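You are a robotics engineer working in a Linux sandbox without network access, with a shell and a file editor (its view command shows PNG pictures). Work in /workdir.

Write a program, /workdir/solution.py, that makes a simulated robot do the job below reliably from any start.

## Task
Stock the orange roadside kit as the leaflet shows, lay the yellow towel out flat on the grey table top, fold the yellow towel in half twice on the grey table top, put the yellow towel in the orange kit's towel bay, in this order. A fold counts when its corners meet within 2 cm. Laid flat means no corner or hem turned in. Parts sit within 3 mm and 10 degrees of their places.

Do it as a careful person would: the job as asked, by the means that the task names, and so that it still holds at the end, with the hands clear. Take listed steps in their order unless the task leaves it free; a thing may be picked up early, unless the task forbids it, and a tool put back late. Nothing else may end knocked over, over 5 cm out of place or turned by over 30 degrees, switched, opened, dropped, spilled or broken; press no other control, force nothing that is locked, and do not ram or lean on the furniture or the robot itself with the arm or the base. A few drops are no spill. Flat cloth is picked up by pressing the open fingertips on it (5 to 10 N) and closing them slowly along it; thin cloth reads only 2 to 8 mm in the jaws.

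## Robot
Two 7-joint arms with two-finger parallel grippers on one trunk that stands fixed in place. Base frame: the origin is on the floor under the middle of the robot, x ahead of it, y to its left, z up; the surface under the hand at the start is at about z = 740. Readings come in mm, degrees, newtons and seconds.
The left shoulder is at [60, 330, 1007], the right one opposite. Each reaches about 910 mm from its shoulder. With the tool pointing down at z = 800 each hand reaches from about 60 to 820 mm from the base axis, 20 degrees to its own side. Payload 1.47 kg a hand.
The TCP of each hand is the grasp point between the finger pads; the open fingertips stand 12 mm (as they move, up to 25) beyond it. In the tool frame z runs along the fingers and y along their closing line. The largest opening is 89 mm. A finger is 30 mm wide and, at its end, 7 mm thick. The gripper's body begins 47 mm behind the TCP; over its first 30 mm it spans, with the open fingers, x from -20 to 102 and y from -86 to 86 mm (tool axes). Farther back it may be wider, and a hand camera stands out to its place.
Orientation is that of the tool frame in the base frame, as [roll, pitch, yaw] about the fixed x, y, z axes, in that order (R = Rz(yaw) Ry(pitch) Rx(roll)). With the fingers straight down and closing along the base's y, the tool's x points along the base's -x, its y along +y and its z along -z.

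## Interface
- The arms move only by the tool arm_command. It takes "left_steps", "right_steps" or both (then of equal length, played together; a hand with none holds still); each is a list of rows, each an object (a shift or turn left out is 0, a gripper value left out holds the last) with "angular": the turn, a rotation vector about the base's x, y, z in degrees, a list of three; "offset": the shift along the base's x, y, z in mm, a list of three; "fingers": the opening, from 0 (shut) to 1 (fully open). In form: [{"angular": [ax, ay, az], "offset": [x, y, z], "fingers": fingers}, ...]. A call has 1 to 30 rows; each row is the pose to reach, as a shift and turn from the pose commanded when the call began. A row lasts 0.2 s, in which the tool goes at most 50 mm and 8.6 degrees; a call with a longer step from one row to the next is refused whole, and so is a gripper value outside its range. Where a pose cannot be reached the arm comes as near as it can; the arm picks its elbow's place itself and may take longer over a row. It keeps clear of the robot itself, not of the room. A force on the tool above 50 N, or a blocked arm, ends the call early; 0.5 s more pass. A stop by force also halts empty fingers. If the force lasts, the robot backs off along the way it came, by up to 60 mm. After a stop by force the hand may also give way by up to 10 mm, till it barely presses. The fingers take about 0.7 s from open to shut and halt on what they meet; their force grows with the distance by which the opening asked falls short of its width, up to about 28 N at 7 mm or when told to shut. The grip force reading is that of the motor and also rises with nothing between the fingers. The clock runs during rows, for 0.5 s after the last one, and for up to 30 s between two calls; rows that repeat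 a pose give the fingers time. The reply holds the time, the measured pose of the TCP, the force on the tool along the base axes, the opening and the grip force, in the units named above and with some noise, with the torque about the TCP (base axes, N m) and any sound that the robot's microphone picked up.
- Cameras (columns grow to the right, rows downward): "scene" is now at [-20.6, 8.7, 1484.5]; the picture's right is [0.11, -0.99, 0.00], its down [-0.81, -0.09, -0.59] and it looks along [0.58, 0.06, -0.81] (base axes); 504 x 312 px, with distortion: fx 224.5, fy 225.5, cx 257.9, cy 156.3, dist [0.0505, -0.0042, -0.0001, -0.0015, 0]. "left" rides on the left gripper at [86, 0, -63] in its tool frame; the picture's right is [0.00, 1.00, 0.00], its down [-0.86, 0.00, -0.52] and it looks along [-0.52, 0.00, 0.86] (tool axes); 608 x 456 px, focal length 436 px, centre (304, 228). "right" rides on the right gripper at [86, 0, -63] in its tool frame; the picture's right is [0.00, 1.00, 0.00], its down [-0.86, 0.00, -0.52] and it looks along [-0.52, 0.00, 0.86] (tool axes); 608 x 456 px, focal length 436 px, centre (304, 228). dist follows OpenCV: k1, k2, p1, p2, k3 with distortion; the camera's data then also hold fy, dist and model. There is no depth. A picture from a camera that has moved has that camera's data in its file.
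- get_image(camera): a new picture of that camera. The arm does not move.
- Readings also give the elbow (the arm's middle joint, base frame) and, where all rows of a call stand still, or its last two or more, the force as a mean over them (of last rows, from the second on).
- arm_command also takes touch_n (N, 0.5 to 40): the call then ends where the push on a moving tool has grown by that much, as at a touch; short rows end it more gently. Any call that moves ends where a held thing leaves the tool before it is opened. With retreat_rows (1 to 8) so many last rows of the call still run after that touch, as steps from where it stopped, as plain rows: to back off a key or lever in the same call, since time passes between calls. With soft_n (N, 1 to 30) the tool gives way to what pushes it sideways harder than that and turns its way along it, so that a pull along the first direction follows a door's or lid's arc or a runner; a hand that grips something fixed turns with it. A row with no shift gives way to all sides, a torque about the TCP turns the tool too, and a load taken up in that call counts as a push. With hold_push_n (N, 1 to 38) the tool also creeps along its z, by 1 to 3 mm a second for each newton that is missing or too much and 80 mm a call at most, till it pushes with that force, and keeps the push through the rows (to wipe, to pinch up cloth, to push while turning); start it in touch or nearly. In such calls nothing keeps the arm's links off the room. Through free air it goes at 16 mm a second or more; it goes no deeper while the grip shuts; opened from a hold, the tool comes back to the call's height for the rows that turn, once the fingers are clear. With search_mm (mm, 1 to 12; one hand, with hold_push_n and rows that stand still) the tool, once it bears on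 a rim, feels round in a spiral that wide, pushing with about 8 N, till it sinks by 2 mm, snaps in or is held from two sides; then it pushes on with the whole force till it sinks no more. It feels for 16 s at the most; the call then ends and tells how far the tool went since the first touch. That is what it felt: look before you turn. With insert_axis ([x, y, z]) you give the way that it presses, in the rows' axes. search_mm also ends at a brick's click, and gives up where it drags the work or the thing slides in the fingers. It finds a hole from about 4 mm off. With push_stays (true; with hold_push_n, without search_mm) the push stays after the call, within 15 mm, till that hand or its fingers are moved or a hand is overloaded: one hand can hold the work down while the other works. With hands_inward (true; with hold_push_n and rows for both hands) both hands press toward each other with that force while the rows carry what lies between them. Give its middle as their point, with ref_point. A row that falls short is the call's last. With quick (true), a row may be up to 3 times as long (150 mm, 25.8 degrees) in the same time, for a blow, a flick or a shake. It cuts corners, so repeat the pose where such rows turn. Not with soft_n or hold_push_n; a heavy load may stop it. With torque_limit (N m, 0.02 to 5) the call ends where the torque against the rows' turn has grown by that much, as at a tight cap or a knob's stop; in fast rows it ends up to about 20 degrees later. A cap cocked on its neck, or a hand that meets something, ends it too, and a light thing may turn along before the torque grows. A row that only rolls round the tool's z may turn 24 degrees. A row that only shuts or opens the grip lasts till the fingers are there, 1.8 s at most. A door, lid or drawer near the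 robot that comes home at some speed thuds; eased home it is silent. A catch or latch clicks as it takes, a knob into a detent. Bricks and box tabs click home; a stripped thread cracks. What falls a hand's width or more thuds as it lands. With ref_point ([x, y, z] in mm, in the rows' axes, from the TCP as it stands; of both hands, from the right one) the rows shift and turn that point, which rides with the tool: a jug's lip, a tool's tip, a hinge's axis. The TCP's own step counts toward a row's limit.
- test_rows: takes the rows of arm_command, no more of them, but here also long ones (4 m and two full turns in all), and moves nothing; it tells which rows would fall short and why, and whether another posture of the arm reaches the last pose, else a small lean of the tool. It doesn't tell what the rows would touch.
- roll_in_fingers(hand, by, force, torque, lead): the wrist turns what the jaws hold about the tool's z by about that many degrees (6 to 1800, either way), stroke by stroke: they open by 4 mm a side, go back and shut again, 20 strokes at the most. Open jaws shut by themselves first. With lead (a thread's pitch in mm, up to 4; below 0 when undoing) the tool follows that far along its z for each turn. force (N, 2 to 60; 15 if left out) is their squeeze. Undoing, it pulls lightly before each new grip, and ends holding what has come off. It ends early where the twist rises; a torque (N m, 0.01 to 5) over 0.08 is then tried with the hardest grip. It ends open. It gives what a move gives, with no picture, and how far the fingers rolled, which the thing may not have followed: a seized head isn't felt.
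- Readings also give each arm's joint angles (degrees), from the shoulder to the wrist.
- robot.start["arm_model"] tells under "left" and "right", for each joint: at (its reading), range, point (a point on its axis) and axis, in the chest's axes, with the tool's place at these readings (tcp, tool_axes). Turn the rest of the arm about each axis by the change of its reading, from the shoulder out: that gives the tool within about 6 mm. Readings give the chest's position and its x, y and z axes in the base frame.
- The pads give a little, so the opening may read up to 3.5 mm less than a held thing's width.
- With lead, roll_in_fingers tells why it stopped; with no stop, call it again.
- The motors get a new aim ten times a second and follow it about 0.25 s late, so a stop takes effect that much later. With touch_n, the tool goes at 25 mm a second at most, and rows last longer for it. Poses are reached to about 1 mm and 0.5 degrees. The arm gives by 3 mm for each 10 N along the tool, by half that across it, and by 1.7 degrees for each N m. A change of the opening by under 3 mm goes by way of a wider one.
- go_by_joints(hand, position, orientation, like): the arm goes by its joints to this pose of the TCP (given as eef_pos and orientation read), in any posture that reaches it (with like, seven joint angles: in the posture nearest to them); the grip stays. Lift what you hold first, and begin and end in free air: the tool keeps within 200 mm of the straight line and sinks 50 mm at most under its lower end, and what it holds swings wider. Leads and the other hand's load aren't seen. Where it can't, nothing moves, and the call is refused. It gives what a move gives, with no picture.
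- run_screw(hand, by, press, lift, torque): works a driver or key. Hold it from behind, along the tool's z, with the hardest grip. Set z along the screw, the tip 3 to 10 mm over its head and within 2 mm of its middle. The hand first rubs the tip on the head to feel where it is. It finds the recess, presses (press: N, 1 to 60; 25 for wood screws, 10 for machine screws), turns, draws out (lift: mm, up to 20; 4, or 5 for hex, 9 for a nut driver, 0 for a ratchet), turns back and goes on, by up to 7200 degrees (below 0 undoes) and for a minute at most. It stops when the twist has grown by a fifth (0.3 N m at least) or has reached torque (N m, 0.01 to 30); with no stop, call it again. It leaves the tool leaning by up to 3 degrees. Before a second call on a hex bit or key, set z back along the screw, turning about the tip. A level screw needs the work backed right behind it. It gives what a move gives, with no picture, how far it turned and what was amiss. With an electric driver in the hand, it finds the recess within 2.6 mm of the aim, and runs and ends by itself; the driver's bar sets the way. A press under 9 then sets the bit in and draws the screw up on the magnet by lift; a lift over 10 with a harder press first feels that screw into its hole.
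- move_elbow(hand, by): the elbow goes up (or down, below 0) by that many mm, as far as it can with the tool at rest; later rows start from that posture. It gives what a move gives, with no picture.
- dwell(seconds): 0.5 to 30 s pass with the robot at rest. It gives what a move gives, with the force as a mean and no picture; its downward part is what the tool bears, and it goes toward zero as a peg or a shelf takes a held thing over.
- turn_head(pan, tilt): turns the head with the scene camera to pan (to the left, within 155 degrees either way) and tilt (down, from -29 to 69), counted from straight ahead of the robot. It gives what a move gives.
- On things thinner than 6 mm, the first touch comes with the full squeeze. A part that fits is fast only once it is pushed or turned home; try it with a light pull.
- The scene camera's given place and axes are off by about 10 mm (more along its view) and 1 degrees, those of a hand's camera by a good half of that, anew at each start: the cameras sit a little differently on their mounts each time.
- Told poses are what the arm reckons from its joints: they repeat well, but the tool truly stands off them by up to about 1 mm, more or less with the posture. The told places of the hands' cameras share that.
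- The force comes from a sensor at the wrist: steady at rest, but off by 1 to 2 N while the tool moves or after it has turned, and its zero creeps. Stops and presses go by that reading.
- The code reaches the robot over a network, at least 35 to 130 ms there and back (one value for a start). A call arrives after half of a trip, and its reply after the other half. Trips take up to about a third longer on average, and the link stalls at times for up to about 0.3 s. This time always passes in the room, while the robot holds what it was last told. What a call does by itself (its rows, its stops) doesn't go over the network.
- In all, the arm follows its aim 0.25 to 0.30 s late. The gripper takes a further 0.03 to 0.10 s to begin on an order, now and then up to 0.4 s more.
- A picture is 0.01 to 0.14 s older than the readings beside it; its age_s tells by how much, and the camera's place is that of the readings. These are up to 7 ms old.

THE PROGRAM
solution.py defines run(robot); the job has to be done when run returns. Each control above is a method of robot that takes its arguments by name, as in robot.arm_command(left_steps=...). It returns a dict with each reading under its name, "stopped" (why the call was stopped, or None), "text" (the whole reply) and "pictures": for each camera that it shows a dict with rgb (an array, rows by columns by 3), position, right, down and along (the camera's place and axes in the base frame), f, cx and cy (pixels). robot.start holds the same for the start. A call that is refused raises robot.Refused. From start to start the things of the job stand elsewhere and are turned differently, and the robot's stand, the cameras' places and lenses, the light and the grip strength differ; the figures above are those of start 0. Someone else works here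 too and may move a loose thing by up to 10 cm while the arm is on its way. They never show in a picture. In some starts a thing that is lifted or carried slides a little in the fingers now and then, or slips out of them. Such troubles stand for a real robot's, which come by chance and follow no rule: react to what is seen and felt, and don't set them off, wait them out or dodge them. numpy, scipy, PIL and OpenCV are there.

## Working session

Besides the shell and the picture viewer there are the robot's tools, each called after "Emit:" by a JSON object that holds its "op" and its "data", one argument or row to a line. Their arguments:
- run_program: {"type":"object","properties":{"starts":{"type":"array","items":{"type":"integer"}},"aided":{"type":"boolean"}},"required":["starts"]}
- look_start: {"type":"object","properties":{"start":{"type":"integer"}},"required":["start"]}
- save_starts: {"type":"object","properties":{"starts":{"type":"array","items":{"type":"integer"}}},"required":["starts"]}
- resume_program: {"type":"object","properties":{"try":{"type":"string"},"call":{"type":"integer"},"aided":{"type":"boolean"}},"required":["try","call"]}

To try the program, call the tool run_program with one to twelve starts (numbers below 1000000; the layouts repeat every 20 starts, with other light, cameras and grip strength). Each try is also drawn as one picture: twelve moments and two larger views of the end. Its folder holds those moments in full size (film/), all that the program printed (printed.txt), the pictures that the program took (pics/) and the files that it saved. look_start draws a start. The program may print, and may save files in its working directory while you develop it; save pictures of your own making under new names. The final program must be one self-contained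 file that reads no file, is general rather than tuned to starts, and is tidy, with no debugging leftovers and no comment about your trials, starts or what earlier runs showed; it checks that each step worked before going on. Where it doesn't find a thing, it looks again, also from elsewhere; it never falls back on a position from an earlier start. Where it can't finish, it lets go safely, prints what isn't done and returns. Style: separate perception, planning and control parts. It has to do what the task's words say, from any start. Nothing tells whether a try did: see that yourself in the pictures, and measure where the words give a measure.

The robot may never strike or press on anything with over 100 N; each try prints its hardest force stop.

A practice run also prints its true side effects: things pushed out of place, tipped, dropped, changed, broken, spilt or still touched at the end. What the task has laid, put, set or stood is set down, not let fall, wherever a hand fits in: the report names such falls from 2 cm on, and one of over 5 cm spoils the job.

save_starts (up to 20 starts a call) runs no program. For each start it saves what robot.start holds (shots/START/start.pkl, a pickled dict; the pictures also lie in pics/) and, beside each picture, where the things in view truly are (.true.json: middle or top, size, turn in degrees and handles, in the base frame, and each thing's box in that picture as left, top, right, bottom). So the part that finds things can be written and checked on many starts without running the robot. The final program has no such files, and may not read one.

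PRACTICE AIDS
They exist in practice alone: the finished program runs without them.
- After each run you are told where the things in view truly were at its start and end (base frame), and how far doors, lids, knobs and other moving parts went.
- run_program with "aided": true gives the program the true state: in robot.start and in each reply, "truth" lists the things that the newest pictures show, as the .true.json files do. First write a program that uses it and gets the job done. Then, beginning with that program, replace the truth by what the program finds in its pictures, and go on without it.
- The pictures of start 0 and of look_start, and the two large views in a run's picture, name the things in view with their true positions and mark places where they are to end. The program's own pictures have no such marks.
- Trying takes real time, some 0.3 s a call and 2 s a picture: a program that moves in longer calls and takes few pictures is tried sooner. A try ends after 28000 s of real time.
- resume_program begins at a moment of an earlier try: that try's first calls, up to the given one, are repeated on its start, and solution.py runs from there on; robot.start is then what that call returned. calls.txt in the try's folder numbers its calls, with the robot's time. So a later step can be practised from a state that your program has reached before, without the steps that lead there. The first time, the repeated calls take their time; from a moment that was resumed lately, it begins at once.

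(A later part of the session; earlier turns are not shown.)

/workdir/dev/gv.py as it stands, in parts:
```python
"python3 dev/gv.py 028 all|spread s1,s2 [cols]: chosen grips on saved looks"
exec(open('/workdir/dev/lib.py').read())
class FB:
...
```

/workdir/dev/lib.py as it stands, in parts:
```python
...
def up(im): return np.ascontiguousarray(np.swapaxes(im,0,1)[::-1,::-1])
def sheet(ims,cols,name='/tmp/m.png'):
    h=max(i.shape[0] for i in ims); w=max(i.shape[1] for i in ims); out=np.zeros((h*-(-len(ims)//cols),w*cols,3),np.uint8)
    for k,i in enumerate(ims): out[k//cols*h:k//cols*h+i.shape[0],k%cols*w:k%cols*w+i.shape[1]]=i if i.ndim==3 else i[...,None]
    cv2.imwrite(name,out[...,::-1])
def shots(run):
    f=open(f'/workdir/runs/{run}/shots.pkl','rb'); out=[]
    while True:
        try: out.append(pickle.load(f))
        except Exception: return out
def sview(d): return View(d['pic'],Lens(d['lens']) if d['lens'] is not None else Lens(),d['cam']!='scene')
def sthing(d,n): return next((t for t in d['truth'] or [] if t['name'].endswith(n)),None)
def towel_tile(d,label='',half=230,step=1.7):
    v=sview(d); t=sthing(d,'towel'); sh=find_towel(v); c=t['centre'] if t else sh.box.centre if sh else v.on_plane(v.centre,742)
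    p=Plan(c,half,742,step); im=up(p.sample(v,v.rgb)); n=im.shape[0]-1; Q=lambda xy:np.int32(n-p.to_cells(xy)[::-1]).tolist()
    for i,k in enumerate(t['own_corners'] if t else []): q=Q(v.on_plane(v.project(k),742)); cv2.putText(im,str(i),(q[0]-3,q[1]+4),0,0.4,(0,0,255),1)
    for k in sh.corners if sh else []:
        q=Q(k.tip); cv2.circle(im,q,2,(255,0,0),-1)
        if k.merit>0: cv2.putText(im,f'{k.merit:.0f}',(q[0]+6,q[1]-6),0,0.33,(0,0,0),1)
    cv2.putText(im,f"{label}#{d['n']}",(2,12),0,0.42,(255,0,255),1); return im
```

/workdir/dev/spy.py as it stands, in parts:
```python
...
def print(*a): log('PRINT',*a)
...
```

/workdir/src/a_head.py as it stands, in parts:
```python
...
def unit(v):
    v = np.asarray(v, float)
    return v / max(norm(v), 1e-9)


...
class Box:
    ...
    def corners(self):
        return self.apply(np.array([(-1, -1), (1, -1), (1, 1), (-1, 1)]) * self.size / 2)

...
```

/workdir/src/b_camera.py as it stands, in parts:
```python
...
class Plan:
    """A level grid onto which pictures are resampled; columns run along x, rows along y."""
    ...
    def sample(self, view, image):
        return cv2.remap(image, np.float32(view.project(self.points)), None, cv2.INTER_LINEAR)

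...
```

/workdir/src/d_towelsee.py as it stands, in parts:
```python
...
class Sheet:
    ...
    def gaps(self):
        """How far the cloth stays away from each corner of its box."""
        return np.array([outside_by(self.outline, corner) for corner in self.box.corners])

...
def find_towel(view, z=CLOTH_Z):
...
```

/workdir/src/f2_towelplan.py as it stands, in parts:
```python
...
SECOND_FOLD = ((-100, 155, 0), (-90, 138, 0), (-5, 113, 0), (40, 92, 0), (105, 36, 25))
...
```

View /tmp/m.png

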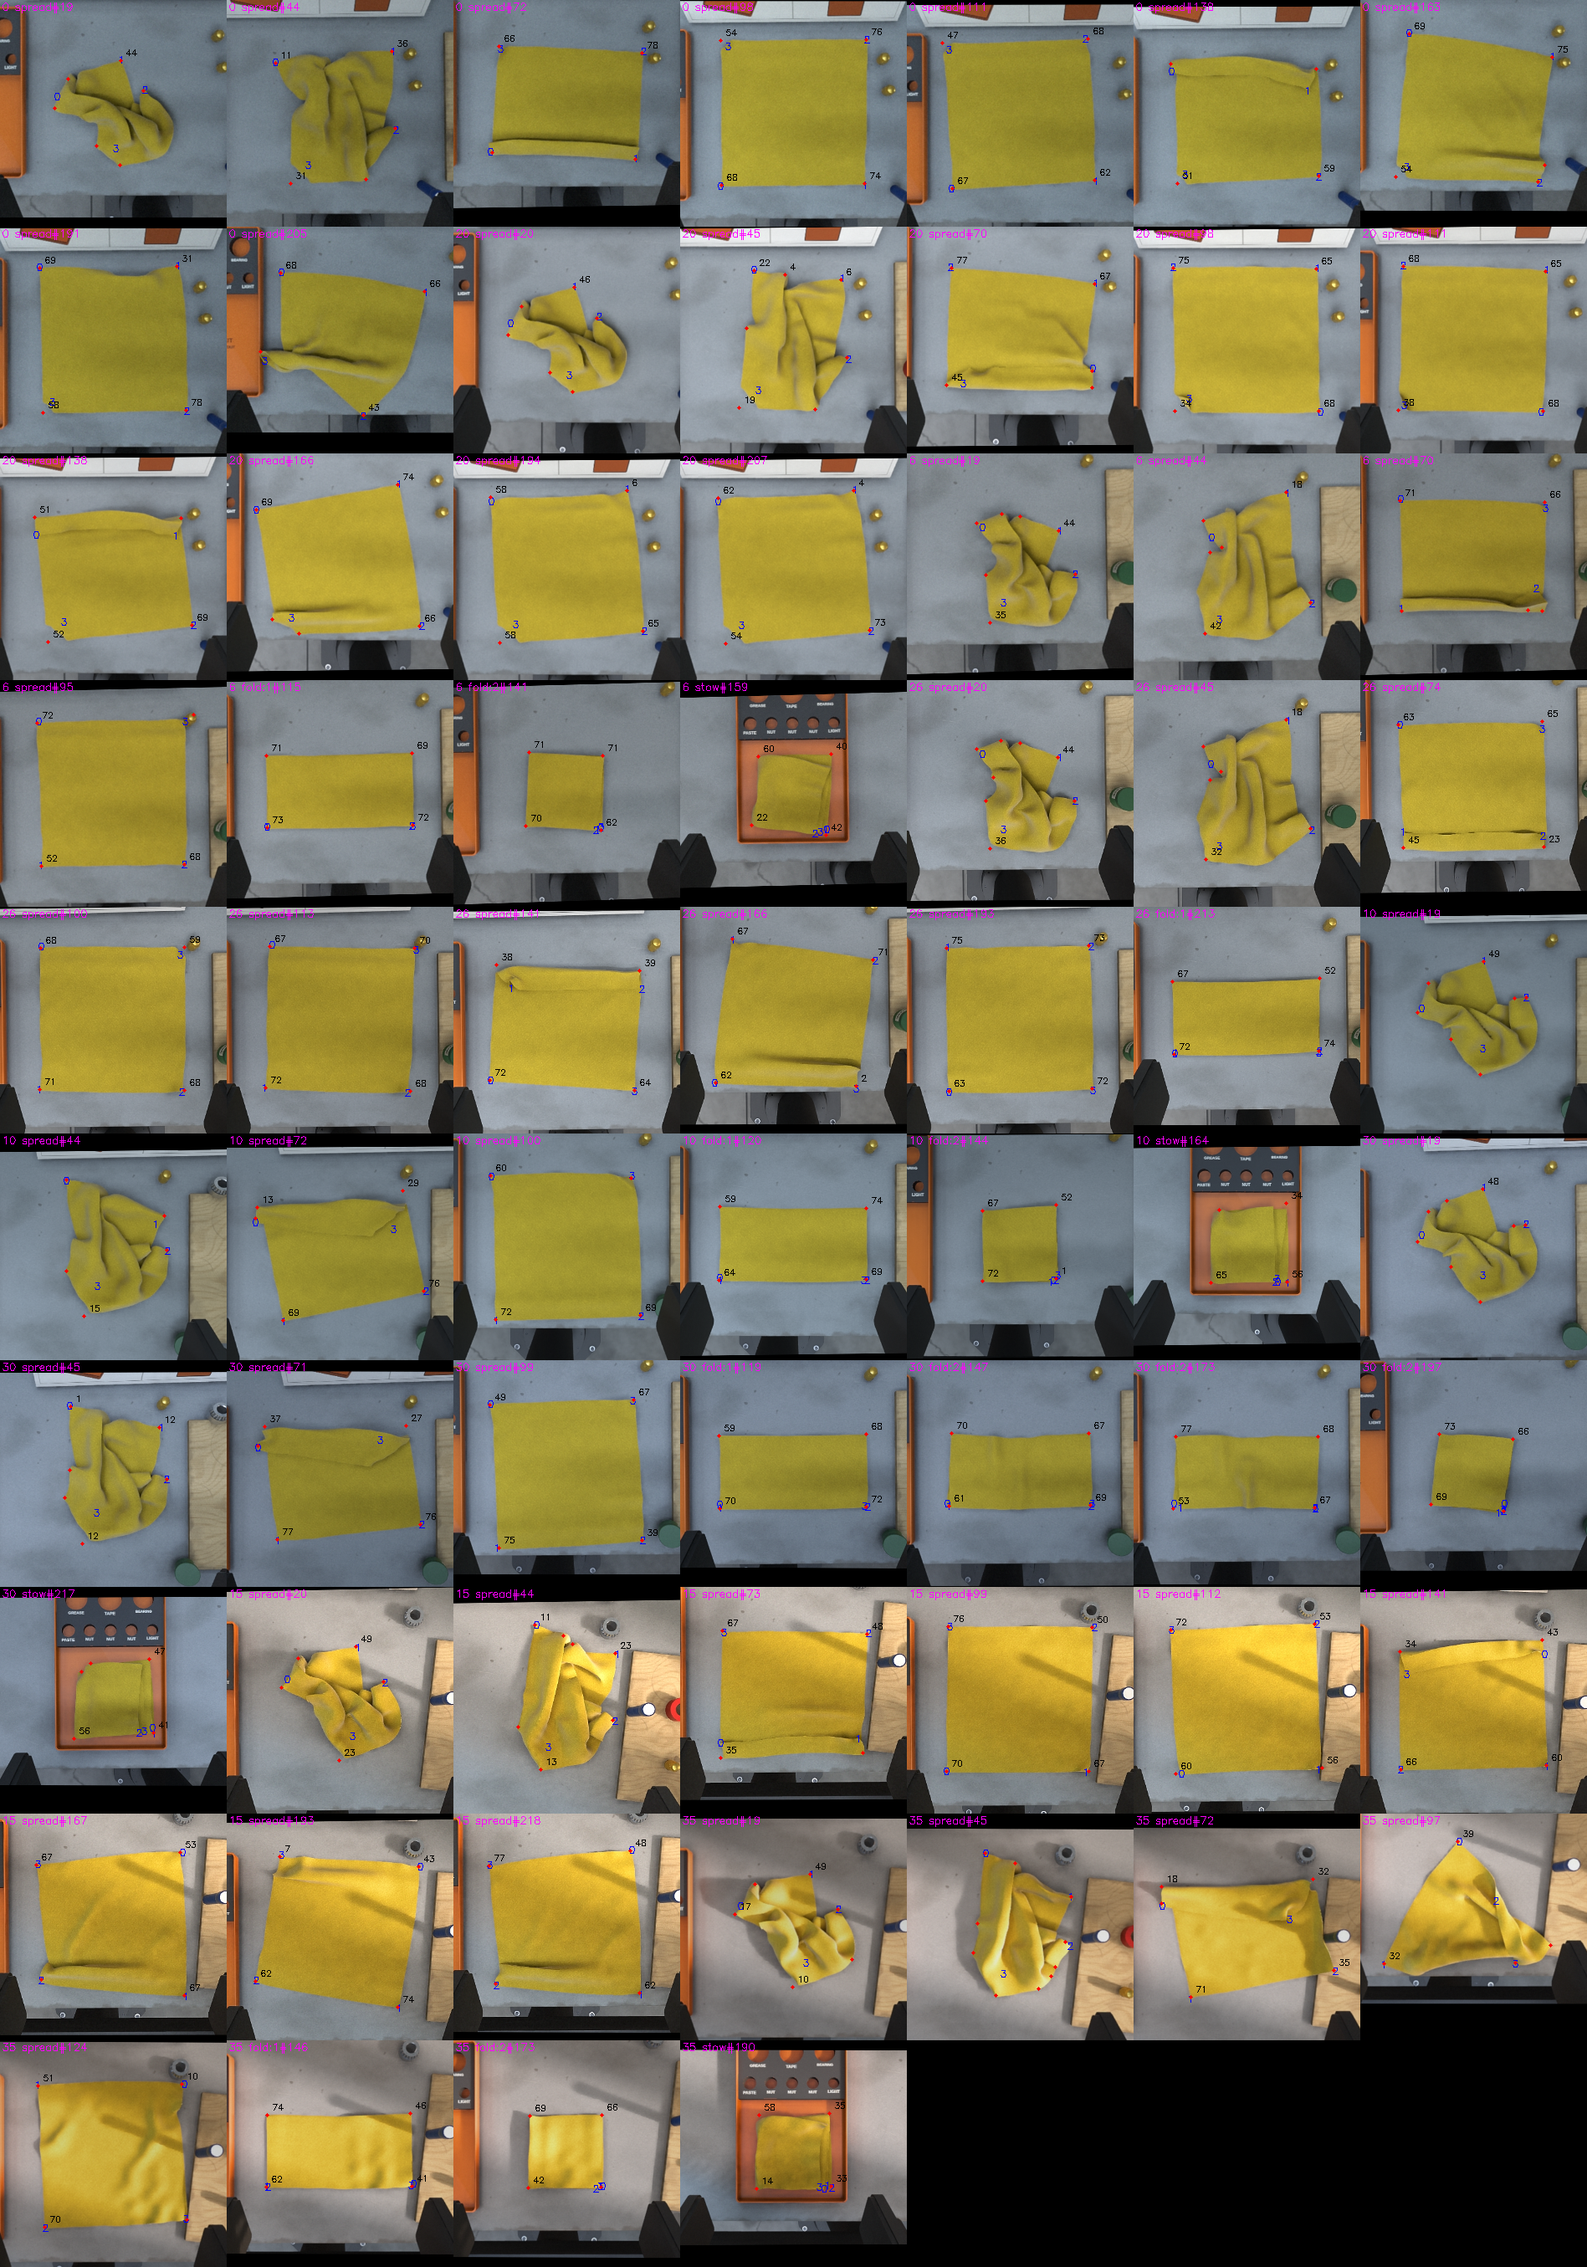

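```bash
cd /workdir && python3 - <<'E'
exec(open('/workdir/dev/lib.py').read())
ims=[]
for s,ns in ((0,(98,111,191)),(20,(98,111,194,207)),(26,(100,113)),(10,(100,)),(15,(99,112)),(6,(95,)),(30,(99,))):
    for d in shots(f'031_start{s}'):
        if d['n'] in ns:
            v=sview(d); sh=find_towel(v); t=sthing(d,'towel'); K=np.array(t['own_corners'])
            print(s,d['n'],K[:,2],t['top_z'],'size',sh.box.size,'share %.3f'%sh.share,'gaps',sh.gaps,[(x.round(),round(g)) for x,g in sh.turned_in])
            tip=sh.box.corners[sh.gaps.argmax()]; p=Plan(tip+unit(sh.box.centre-tip)*35,55,742,0.5); im=up(p.sample(v,v.rgb)); cv2.putText(im,f"{s}#{d['n']}",(2,12),0,0.42,(255,0,255),1); ims.append(im)
sheet(ims,7)
E
grep -E "# (19[7-9]|20[0-3]) " runs/031_start0/log.txt | sed 's/ o\[[^]]*\] j\[[^]]*\]//g' | cut -c1-250
for s in 6 10 30 35; do grep -B1 -E "look:left:0:31:(430|380) @" runs/031_start$s/log.txt | grep -v "^--" | cut -c1-150 | sed 's/.*TOWEL//; s/.*SHEET//' | paste - - ; done
```

```text
0 98 [741. 741. 741. 751.] 751.0 size [294.  292.8] share 0.990 gaps [ 3.4  0.5 15.1  0.1] [(array([673., 234.]), 15)]
0 111 [741. 741. 741. 752.] 752.0 size [289.8 292.7] share 0.976 gaps [3.4 9.6 9.  0.9] [(array([685., -31.]), 10), (array([670., 261.]), 9)]
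0 191 [742. 741. 741. 741.] 759.0 size [284.5 292.5] share 0.957 gaps [ 1.2 13.2 -2.7 18.6] [(array([383., 227.]), 19)]
20 98 [741. 741. 741. 755.] 755.0 size [294.4 291.4] share 0.982 gaps [ 0.9  5.6  1.6 26.4] [(array([376., 227.]), 26)]
20 111 [741. 741. 741. 765.] 765.0 size [290.7 292.8] share 0.979 gaps [ 7.6  4.7  2.4 10.6] [(array([375., 253.]), 11)]
20 194 [741. 743. 741. 741.] 749.0 size [287.  293.1] share 0.957 gaps [ 4.7 13.6  3.4 28. ] [(array([376., 210.]), 28)]
20 207 [741. 743. 741. 741.] 749.0 size [287.1 293.9] share 0.962 gaps [ 4.7 12.2  4.4 24.7] [(array([376., 212.]), 25)]
26 100 [741. 741. 745. 750.] 750.0 size [294.2 293.6] share 0.988 gaps [ 7.  15.3  2.6  4.8] [(array([ 676., -114.]), 15)]
26 113 [741. 741. 745. 753.] 753.0 size [291.5 294.5] share 0.987 gaps [ 8.4 -0.3  3.8  4.5] [(array([ 380., -115.]), 8)]
10 100 [741. 741. 741. 741.] 754.0 size [293.9 292.8] share 0.984 gaps [ 3.6 16.8  2.2  0.7] []
15 99 [741. 741. 743. 741.] 753.0 size [295.  292.2] share 0.993 gaps [9.8 0.8 3.3 0.5] [(array([ 278., -208.]), 10)]
15 112 [741. 741. 743. 741.] 751.0 size [292.  294.1] share 0.992 gaps [3.6 1.  3.  9.3] [(array([268.,  60.]), 9)]
6 95 [741. 741. 741. 755.] 755.0 size [292.1 293.4] share 0.999 gaps [4.7 1.8 0.9 0.4] []
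30 99 [743. 741. 741. 743.] 754.0 size [292.9 293.1] share 0.988 gaps [ 3.7 10.4 -0.   1. ] []
  # 197 arm 355.7 918 l p[402.6,150.6,767.4] F[0.1,0.1,-0.1] w0.0 M[-0.01,0.01,0.01]  
  # 198 arm 357.0 922 l p[403.7,150.7,766.1] F[-0.9,0.7,3.9] w0.0 M[-0.01,0.02,-0.01] hold_=2.6  
  # 199 arm 359.9 932 l p[395.3,215.0,766.2] F[0.9,-14.2,2.4] w0.0 M[-0.33,-0.02,0.04] hold_=2.6  
  # 200 arm 361.5 938 l p[394.5,215.3,869.0] F[0.3,-14.4,-0.1] w0.0 M[-0.39,-0.06,0.04] r p[402.6,-25.8,869.4] F[-1.0,14.5,0.0] w0.0 M[0.38,-0.04,-0.01]  
  # 201 arm 362.6 942 l p[397.8,226.2,890.0] F[-0.2,0.8,-0.1] w0.0 M[-0.07,-0.01,0.01] r p[400.9,-27.2,895.7] F[-0.7,0.1,-0.1] w0.0 M[-0.02,-0.1,-0.01] STOP stopped in row 3 (left hand): the force on the tool passed its limit at 57 N (the readings ar
  # 202 arm 363.5 944 r p[402.3,-28.0,930.0] F[-0.3,0.0,-0.1] w0.0 M[0.01,-0.04,0.01]  {'stops so far': '1, the hardest at 57 N'}
  # 203 arm 365.4 946 r p[419.1,-399.8,1039.9] F[-1.6,0.0,-0.4] w0.0 M[0.0,-0.24,-0.01]  {'stops so far': '1, the hardest at 57 N'}
 [[424, 183, 741], [424, 182, 742], [427, -111, 743], [427, -114, 741]] 0.53 745.0	 c[497.5  33.4] yaw 1.2 size[146.5 295.8] share 0.501 over 1.9 gaps[3.3 1.4 0.3 1.8] whole True
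 [[402, 2, 741], [399, 9, 741], [398, 12, 745], [403, 1, 743]] 0.27 759.0	 c[476.7  73.5] yaw -2.8 size[148.6 152.8] share 0.262 over 1.8 gaps[5.2 3.5 2.4 1.7] whole True
 [[377, 288, 747], [377, 289, 745], [369, 312, 749], [372, 301, 746]] 0.27 779.0	 c[450.9 354. ] yaw -4.3 size[152.4 146. ] share 0.257 over 5.4 gaps[9.1 3.1 9.  3.8] whole True
 [[379, 87, 741], [374, 85, 742], [375, -213, 743], [375, -206, 741]] 0.51 749.0	 c[447.  -65.1] yaw -0.4 size[147.4 295.8] share 0.506 over 2.4 gaps[ 4.3  1.1 -1.2  1.5] whole True
 [[351, -97, 741], [347, -91, 741], [352, -102, 745], [360, -105, 742]] 0.27 760.0	 c[423.6 -29.1] yaw 2.3 size[148.8 149.7] share 0.256 over 2.1 gaps[ 4.9 -0.2  5.4  3. ] whole True
 [[327, 191, 747], [326, 171, 745], [328, 197, 752], [335, 193, 748]] 0.26 774.0	 c[401.  247.4] yaw 1.8 size[146.9 154.8] share 0.258 over 3.7 gaps[ 4.2  3.4 16.4  3. ] whole True
 [[381, 87, 741], [374, 85, 743], [376, -212, 745], [378, -207, 743]] 0.51 752.0	 c[446.7 -64.1] yaw 0.4 size[148. 297.] share 0.509 over 1.7 gaps[ 3.1  1.6 -0.5  1.3] whole True
 [[357, -83, 742], [338, -71, 741], [346, -78, 764], [348, -77, 761]] 0.26 769.0	 c[422. -18.] yaw -6.2 size[148.9 150.2] share 0.256 over 2.3 gaps[4.3 0.3 6.9 1.3] whole True
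 [[343, 171, 747], [332, 168, 745], [334, 199, 753], [339, 190, 757]] 0.26 778.0	 c[402.  247.8] yaw 2.3 size[146.8 154.3] share 0.258 over 5.2 gaps[ 2.2  3.7 19.2 -2.3] whole True
 [[331, -215, 741], [326, 82, 741], [324, 80, 742], [328, -211, 741]] 0.52 751.0	 c[396.8 -65.6] yaw 0.3 size[146.4 293.5] share 0.497 over 3.1 gaps[6.7 1.6 0.3 3. ] whole True
 [[300, -101, 742], [301, -98, 741], [295, -88, 741], [301, -96, 745]] 0.26 760.0	 c[371.3 -27.8] yaw -0.1 size[146.2 149.7] share 0.252 over 1.9 gaps[3.8 2.5 3.6 0.2] whole True
 [[278, 190, 747], [284, 183, 747], [279, 175, 745], [281, 200, 750]] 0.25 782.0	 c[350.4 250.9] yaw -0.6 size[146.4 149.7] share 0.250 over 4.2 gaps[ 3.6  4.2 12.8  2.9] whole True
```

View /tmp/m.png

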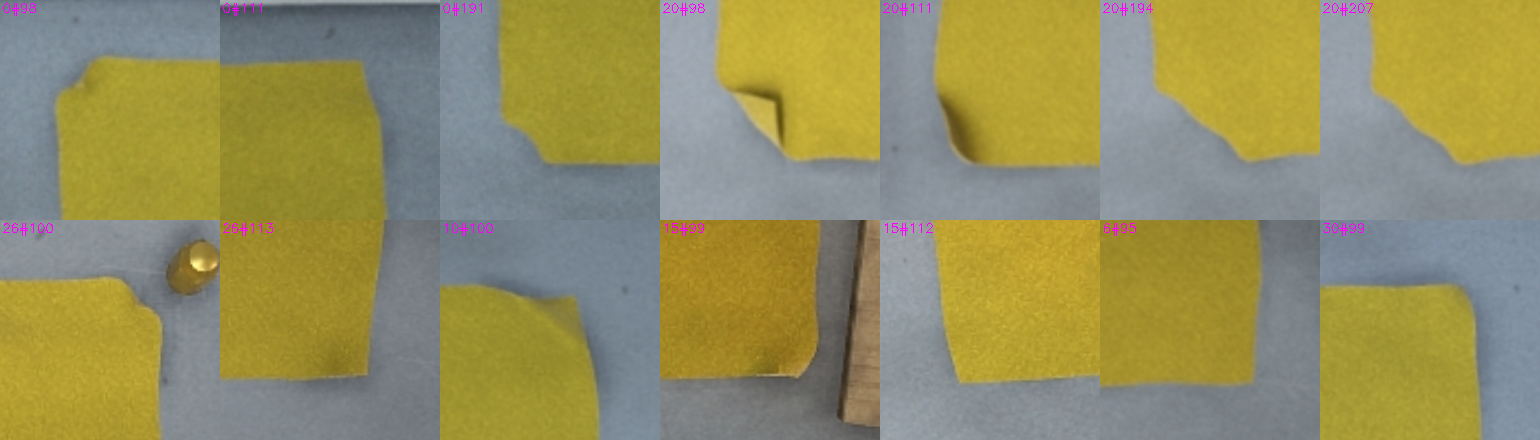

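```bash
cd /workdir
sed -n '/# 179 /,/# 192 /p' runs/031_start15/log.txt | sed 's/ j\[[^]]*\]//g' | cut -c1-260; sed -n '/# 86 /,/# 97 /p' runs/031_start15/log.txt | sed 's/ M\[[^]]*\] o\[[^]]*\] j\[[^]]*\]//g' | cut -c1-200; python3 - <<'E'
exec(open('/workdir/dev/lib.py').read())
ims=[]
for s,ns in ((15,(167,193,218)),(26,(166,)),(0,(163,)),(20,(166,))):
    for d in shots(f'031_start{s}'):
        if d['n'] in ns: ims.append(towel_tile(d,str(s),190,0.9)); print(sthing(d,'towel')['own_corners'],sthing(d,'towel')['top_z'])
sheet(ims,3)
E
```

```text
  # 179 arm 321.1 852 l p[252.0,61.0,1074.5] F[0.2,-0.4,-0.4] w2.4 M[0.02,0.04,0.02] o[-179.8,0.1,91.7] r p[252.2,-191.2,1075.0] F[0.1,0.1,0.1] w2.4 M[0.0,0.01,0.03] o[179.9,0.2,-95.1]  
  # 180 arm 322.3 856 l p[252.4,63.7,1075.4] F[-0.3,-0.8,0.3] w2.4 M[-0.08,-0.05,0.02] o[-179.8,0.1,91.7] r p[251.6,-193.7,1074.9] F[-0.1,1.2,0.1] w2.4 M[0.0,-0.03,0.02] o[179.9,0.2,-95.2] touch=2.0 STOP stopped in row 3 (right hand): the force on the tool cha
ABREAST 252
  # 181 arm 326.9 874 l p[500.1,61.6,775.9] F[-0.5,0.4,0.4] w2.4 M[-0.06,-0.05,0.0] o[179.8,0.0,91.8] r p[503.2,-191.3,780.0] F[0.5,-0.1,4.9] w2.4 M[-0.06,-0.02,0.02] o[-179.5,0.1,-95.1]  
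>>> unpinch
  # 182 arm 328.4 879 l p[499.6,61.8,775.5] F[-0.2,-0.2,0.5] w2.4 M[0.02,-0.02,0.01] o[179.9,-0.1,91.7] r p[500.7,-191.4,773.4] F[0.1,0.2,0.3] w2.4 M[-0.03,0.01,0.02] o[-179.9,0.0,-95.1]  
  # 183 arm 329.3 883 l p[499.9,61.0,770.4] F[-1.3,0.0,4.2] w2.8 M[0.04,-0.05,0.03] o[179.8,-0.1,91.7] r p[500.6,-191.1,766.9] F[-0.3,0.1,0.6] w2.4 M[-0.01,-0.03,0.01] o[-179.9,0.0,-95.1]  
  # 184 arm 335.9 900 l p[500.4,60.8,771.2] F[-0.1,-0.1,0.1] w9.7 M[0.0,-0.03,0.0] o[179.8,-0.1,91.7] r p[500.5,-191.2,767.1] F[0.0,0.2,0.6] w9.2 M[-0.03,0.0,0.0] o[-179.9,0.0,-95.1]  
  # 185 arm 337.0 905 l p[501.1,60.5,767.7] F[-1.3,0.7,5.7] w9.2 M[0.04,-0.06,0.0] o[179.6,0.0,91.8] r p[502.1,-190.8,766.6] F[-2.8,-0.2,11.1] w9.2 M[-0.07,0.06,-0.01] o[-179.7,0.1,-95.1] hold_=8.4  
  # 186 arm 338.5 910 l p[512.8,60.1,766.8] F[-1.3,-0.4,3.5] w28.8 M[-0.03,-0.05,-0.01] o[179.6,0.1,91.7] r p[513.9,-190.8,766.2] F[-2.6,-0.3,9.4] w28.8 M[-0.04,0.11,0.0] o[-179.9,0.2,-95.1] hold_=8.4  
  # 187 arm 339.4 914 l p[524.2,60.2,765.1] F[-1.8,0.2,4.9] w46.1 M[0.03,0.03,0.0] o[179.6,0.1,91.7] r p[524.2,-190.5,764.9] F[-1.9,0.3,6.3] w46.1 M[-0.06,0.1,-0.01] o[180.0,0.2,-95.1] hold_=8.4  
  # 188 arm 340.8 918 l p[535.7,61.1,762.9] F[-1.3,0.2,3.5] w58.8 M[-0.01,0.08,0.0] o[179.7,0.1,91.7] r p[537.1,-191.1,763.1] F[-1.1,0.3,3.9] w58.4 M[-0.04,0.05,0.0] o[-180.0,0.2,-95.2] hold_=8.4  
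  # 189 arm 342.5 921 l p[535.9,61.0,879.0] F[-0.2,0.0,-0.1] w58.0 M[0.0,-0.03,0.0] o[179.6,0.2,91.7] r p[536.4,-191.6,879.4] F[0.5,-0.1,0.4] w58.0 M[0.0,0.07,0.0] o[-179.9,0.2,-95.1]  
<<< unpinch @ 189 
<< relay:False @ 189 
  # 190 arm 343.8 922 l p[536.0,151.1,919.4] F[-0.2,0.1,0.0] w58.0 M[0.0,-0.04,0.0] o[179.6,0.2,91.7] r p[536.1,-282.0,919.6] F[0.1,0.1,0.0] w58.0 M[-0.01,0.02,-0.01] o[-179.9,0.3,-95.1]  
  # 191 arm 345.7 924 r p[418.9,-400.9,1038.8] F[-0.4,0.4,-0.6] w58.0 M[-0.07,-0.05,0.0] o[-179.8,0.2,-10.8]  
>> look:left:0:31
  # 192 arm 348.2 926 l p[362.2,-65.3,1121.5] F[0.1,-0.3,0.1] w88.8 M[0.04,0.02,0.02] o[179.9,-30.9,-0.1]  
  # 86 arm 152.5 383 l p[252.5,68.1,1075.7] F[-0.2,-0.6,-0.3] w2.8 r p[251.6,-197.2,1075.3] F[-0.3,0.1,-0.1] w3.2 touch=2.0 STOP stopped in row 3 (left hand): the force on the tool changed by as much 
ABREAST 260
  # 87 arm 157.0 400 l p[499.6,65.6,775.3] F[0.0,-0.1,0.2] w2.8 r p[499.9,-194.5,775.9] F[0.1,-0.4,0.6] w3.2  
>>> unpinch
  # 88 arm 158.4 406 l p[499.6,64.9,775.6] F[-0.1,-0.1,0.1] w2.8 r p[499.8,-194.6,775.9] F[-0.2,-0.1,0.4] w3.2  
  # 89 arm 159.3 409 l p[500.1,64.3,769.0] F[0.1,0.0,-0.4] w2.8 r p[500.1,-194.7,769.1] F[-0.2,0.1,0.6] w3.2  
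  # 90 arm 160.4 413 l p[500.0,64.4,768.8] F[-0.1,-0.3,-0.1] w9.9 r p[500.3,-195.0,769.0] F[-0.3,-0.2,0.4] w9.9  
  # 91 arm 161.5 417 l p[501.0,63.8,766.3] F[-1.7,1.3,9.0] w9.9 r p[501.5,-194.7,766.5] F[-2.0,-0.4,7.0] w9.9 hold_=8.2  
  # 92 arm 163.0 422 l p[512.0,63.0,766.2] F[-2.3,-0.6,7.4] w28.4 r p[512.7,-194.0,766.5] F[-2.8,-0.1,8.7] w28.4 hold_=8.3  
  # 93 arm 164.7 427 l p[523.7,63.1,764.9] F[-1.8,-0.4,4.9] w46.3 r p[524.8,-194.4,765.0] F[-1.9,0.6,5.6] w46.1 hold_=8.2  
  # 94 arm 166.2 432 l p[536.1,63.7,763.0] F[-0.2,-0.8,3.4] w57.5 r p[536.6,-194.6,763.0] F[-1.3,0.0,3.6] w58.0 hold_=8.2  
  # 95 arm 167.8 435 l p[535.0,64.3,878.4] F[0.0,-0.3,-0.6] w57.5 r p[536.1,-194.9,878.4] F[-0.3,-0.2,0.0] w58.0  
<<< unpinch @ 95 
<< relay:False @ 95 
  # 96 arm 169.2 437 l p[535.5,154.7,919.8] F[0.3,-0.8,0.0] w57.5 r p[535.8,-284.9,921.1] F[0.0,0.2,0.2] w58.0  
  # 97 arm 171.1 438 r p[419.6,-399.9,1040.9] F[-0.1,0.3,0.2] w58.0  
[[527.0, -204.0, 743.0], [237.0, -208.0, 749.0], [266.0, 84.0, 741.0], [503.0, 91.0, 741.0]] 761.0
[[567.0, -219.0, 741.0], [280.0, -175.0, 748.0], [335.0, 115.0, 741.0], [591.0, 64.0, 741.0]] 759.0
[[529.0, -194.0, 741.0], [238.0, -209.0, 749.0], [254.0, 83.0, 741.0], [499.0, 96.0, 741.0]] 759.0
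[[330.0, 184.0, 741.0], [619.0, 146.0, 748.0], [579.0, -142.0, 741.0], [318.0, -104.0, 741.0]] 759.0
[[632.0, 210.0, 742.0], [585.0, -83.0, 741.0], [327.0, -55.0, 741.0], [360.0, 215.0, 741.0]] 758.0
[[575.0, 275.0, 741.0], [628.0, -16.0, 741.0], [338.0, -62.0, 741.0], [358.0, 201.0, 747.0]] 758.0
```

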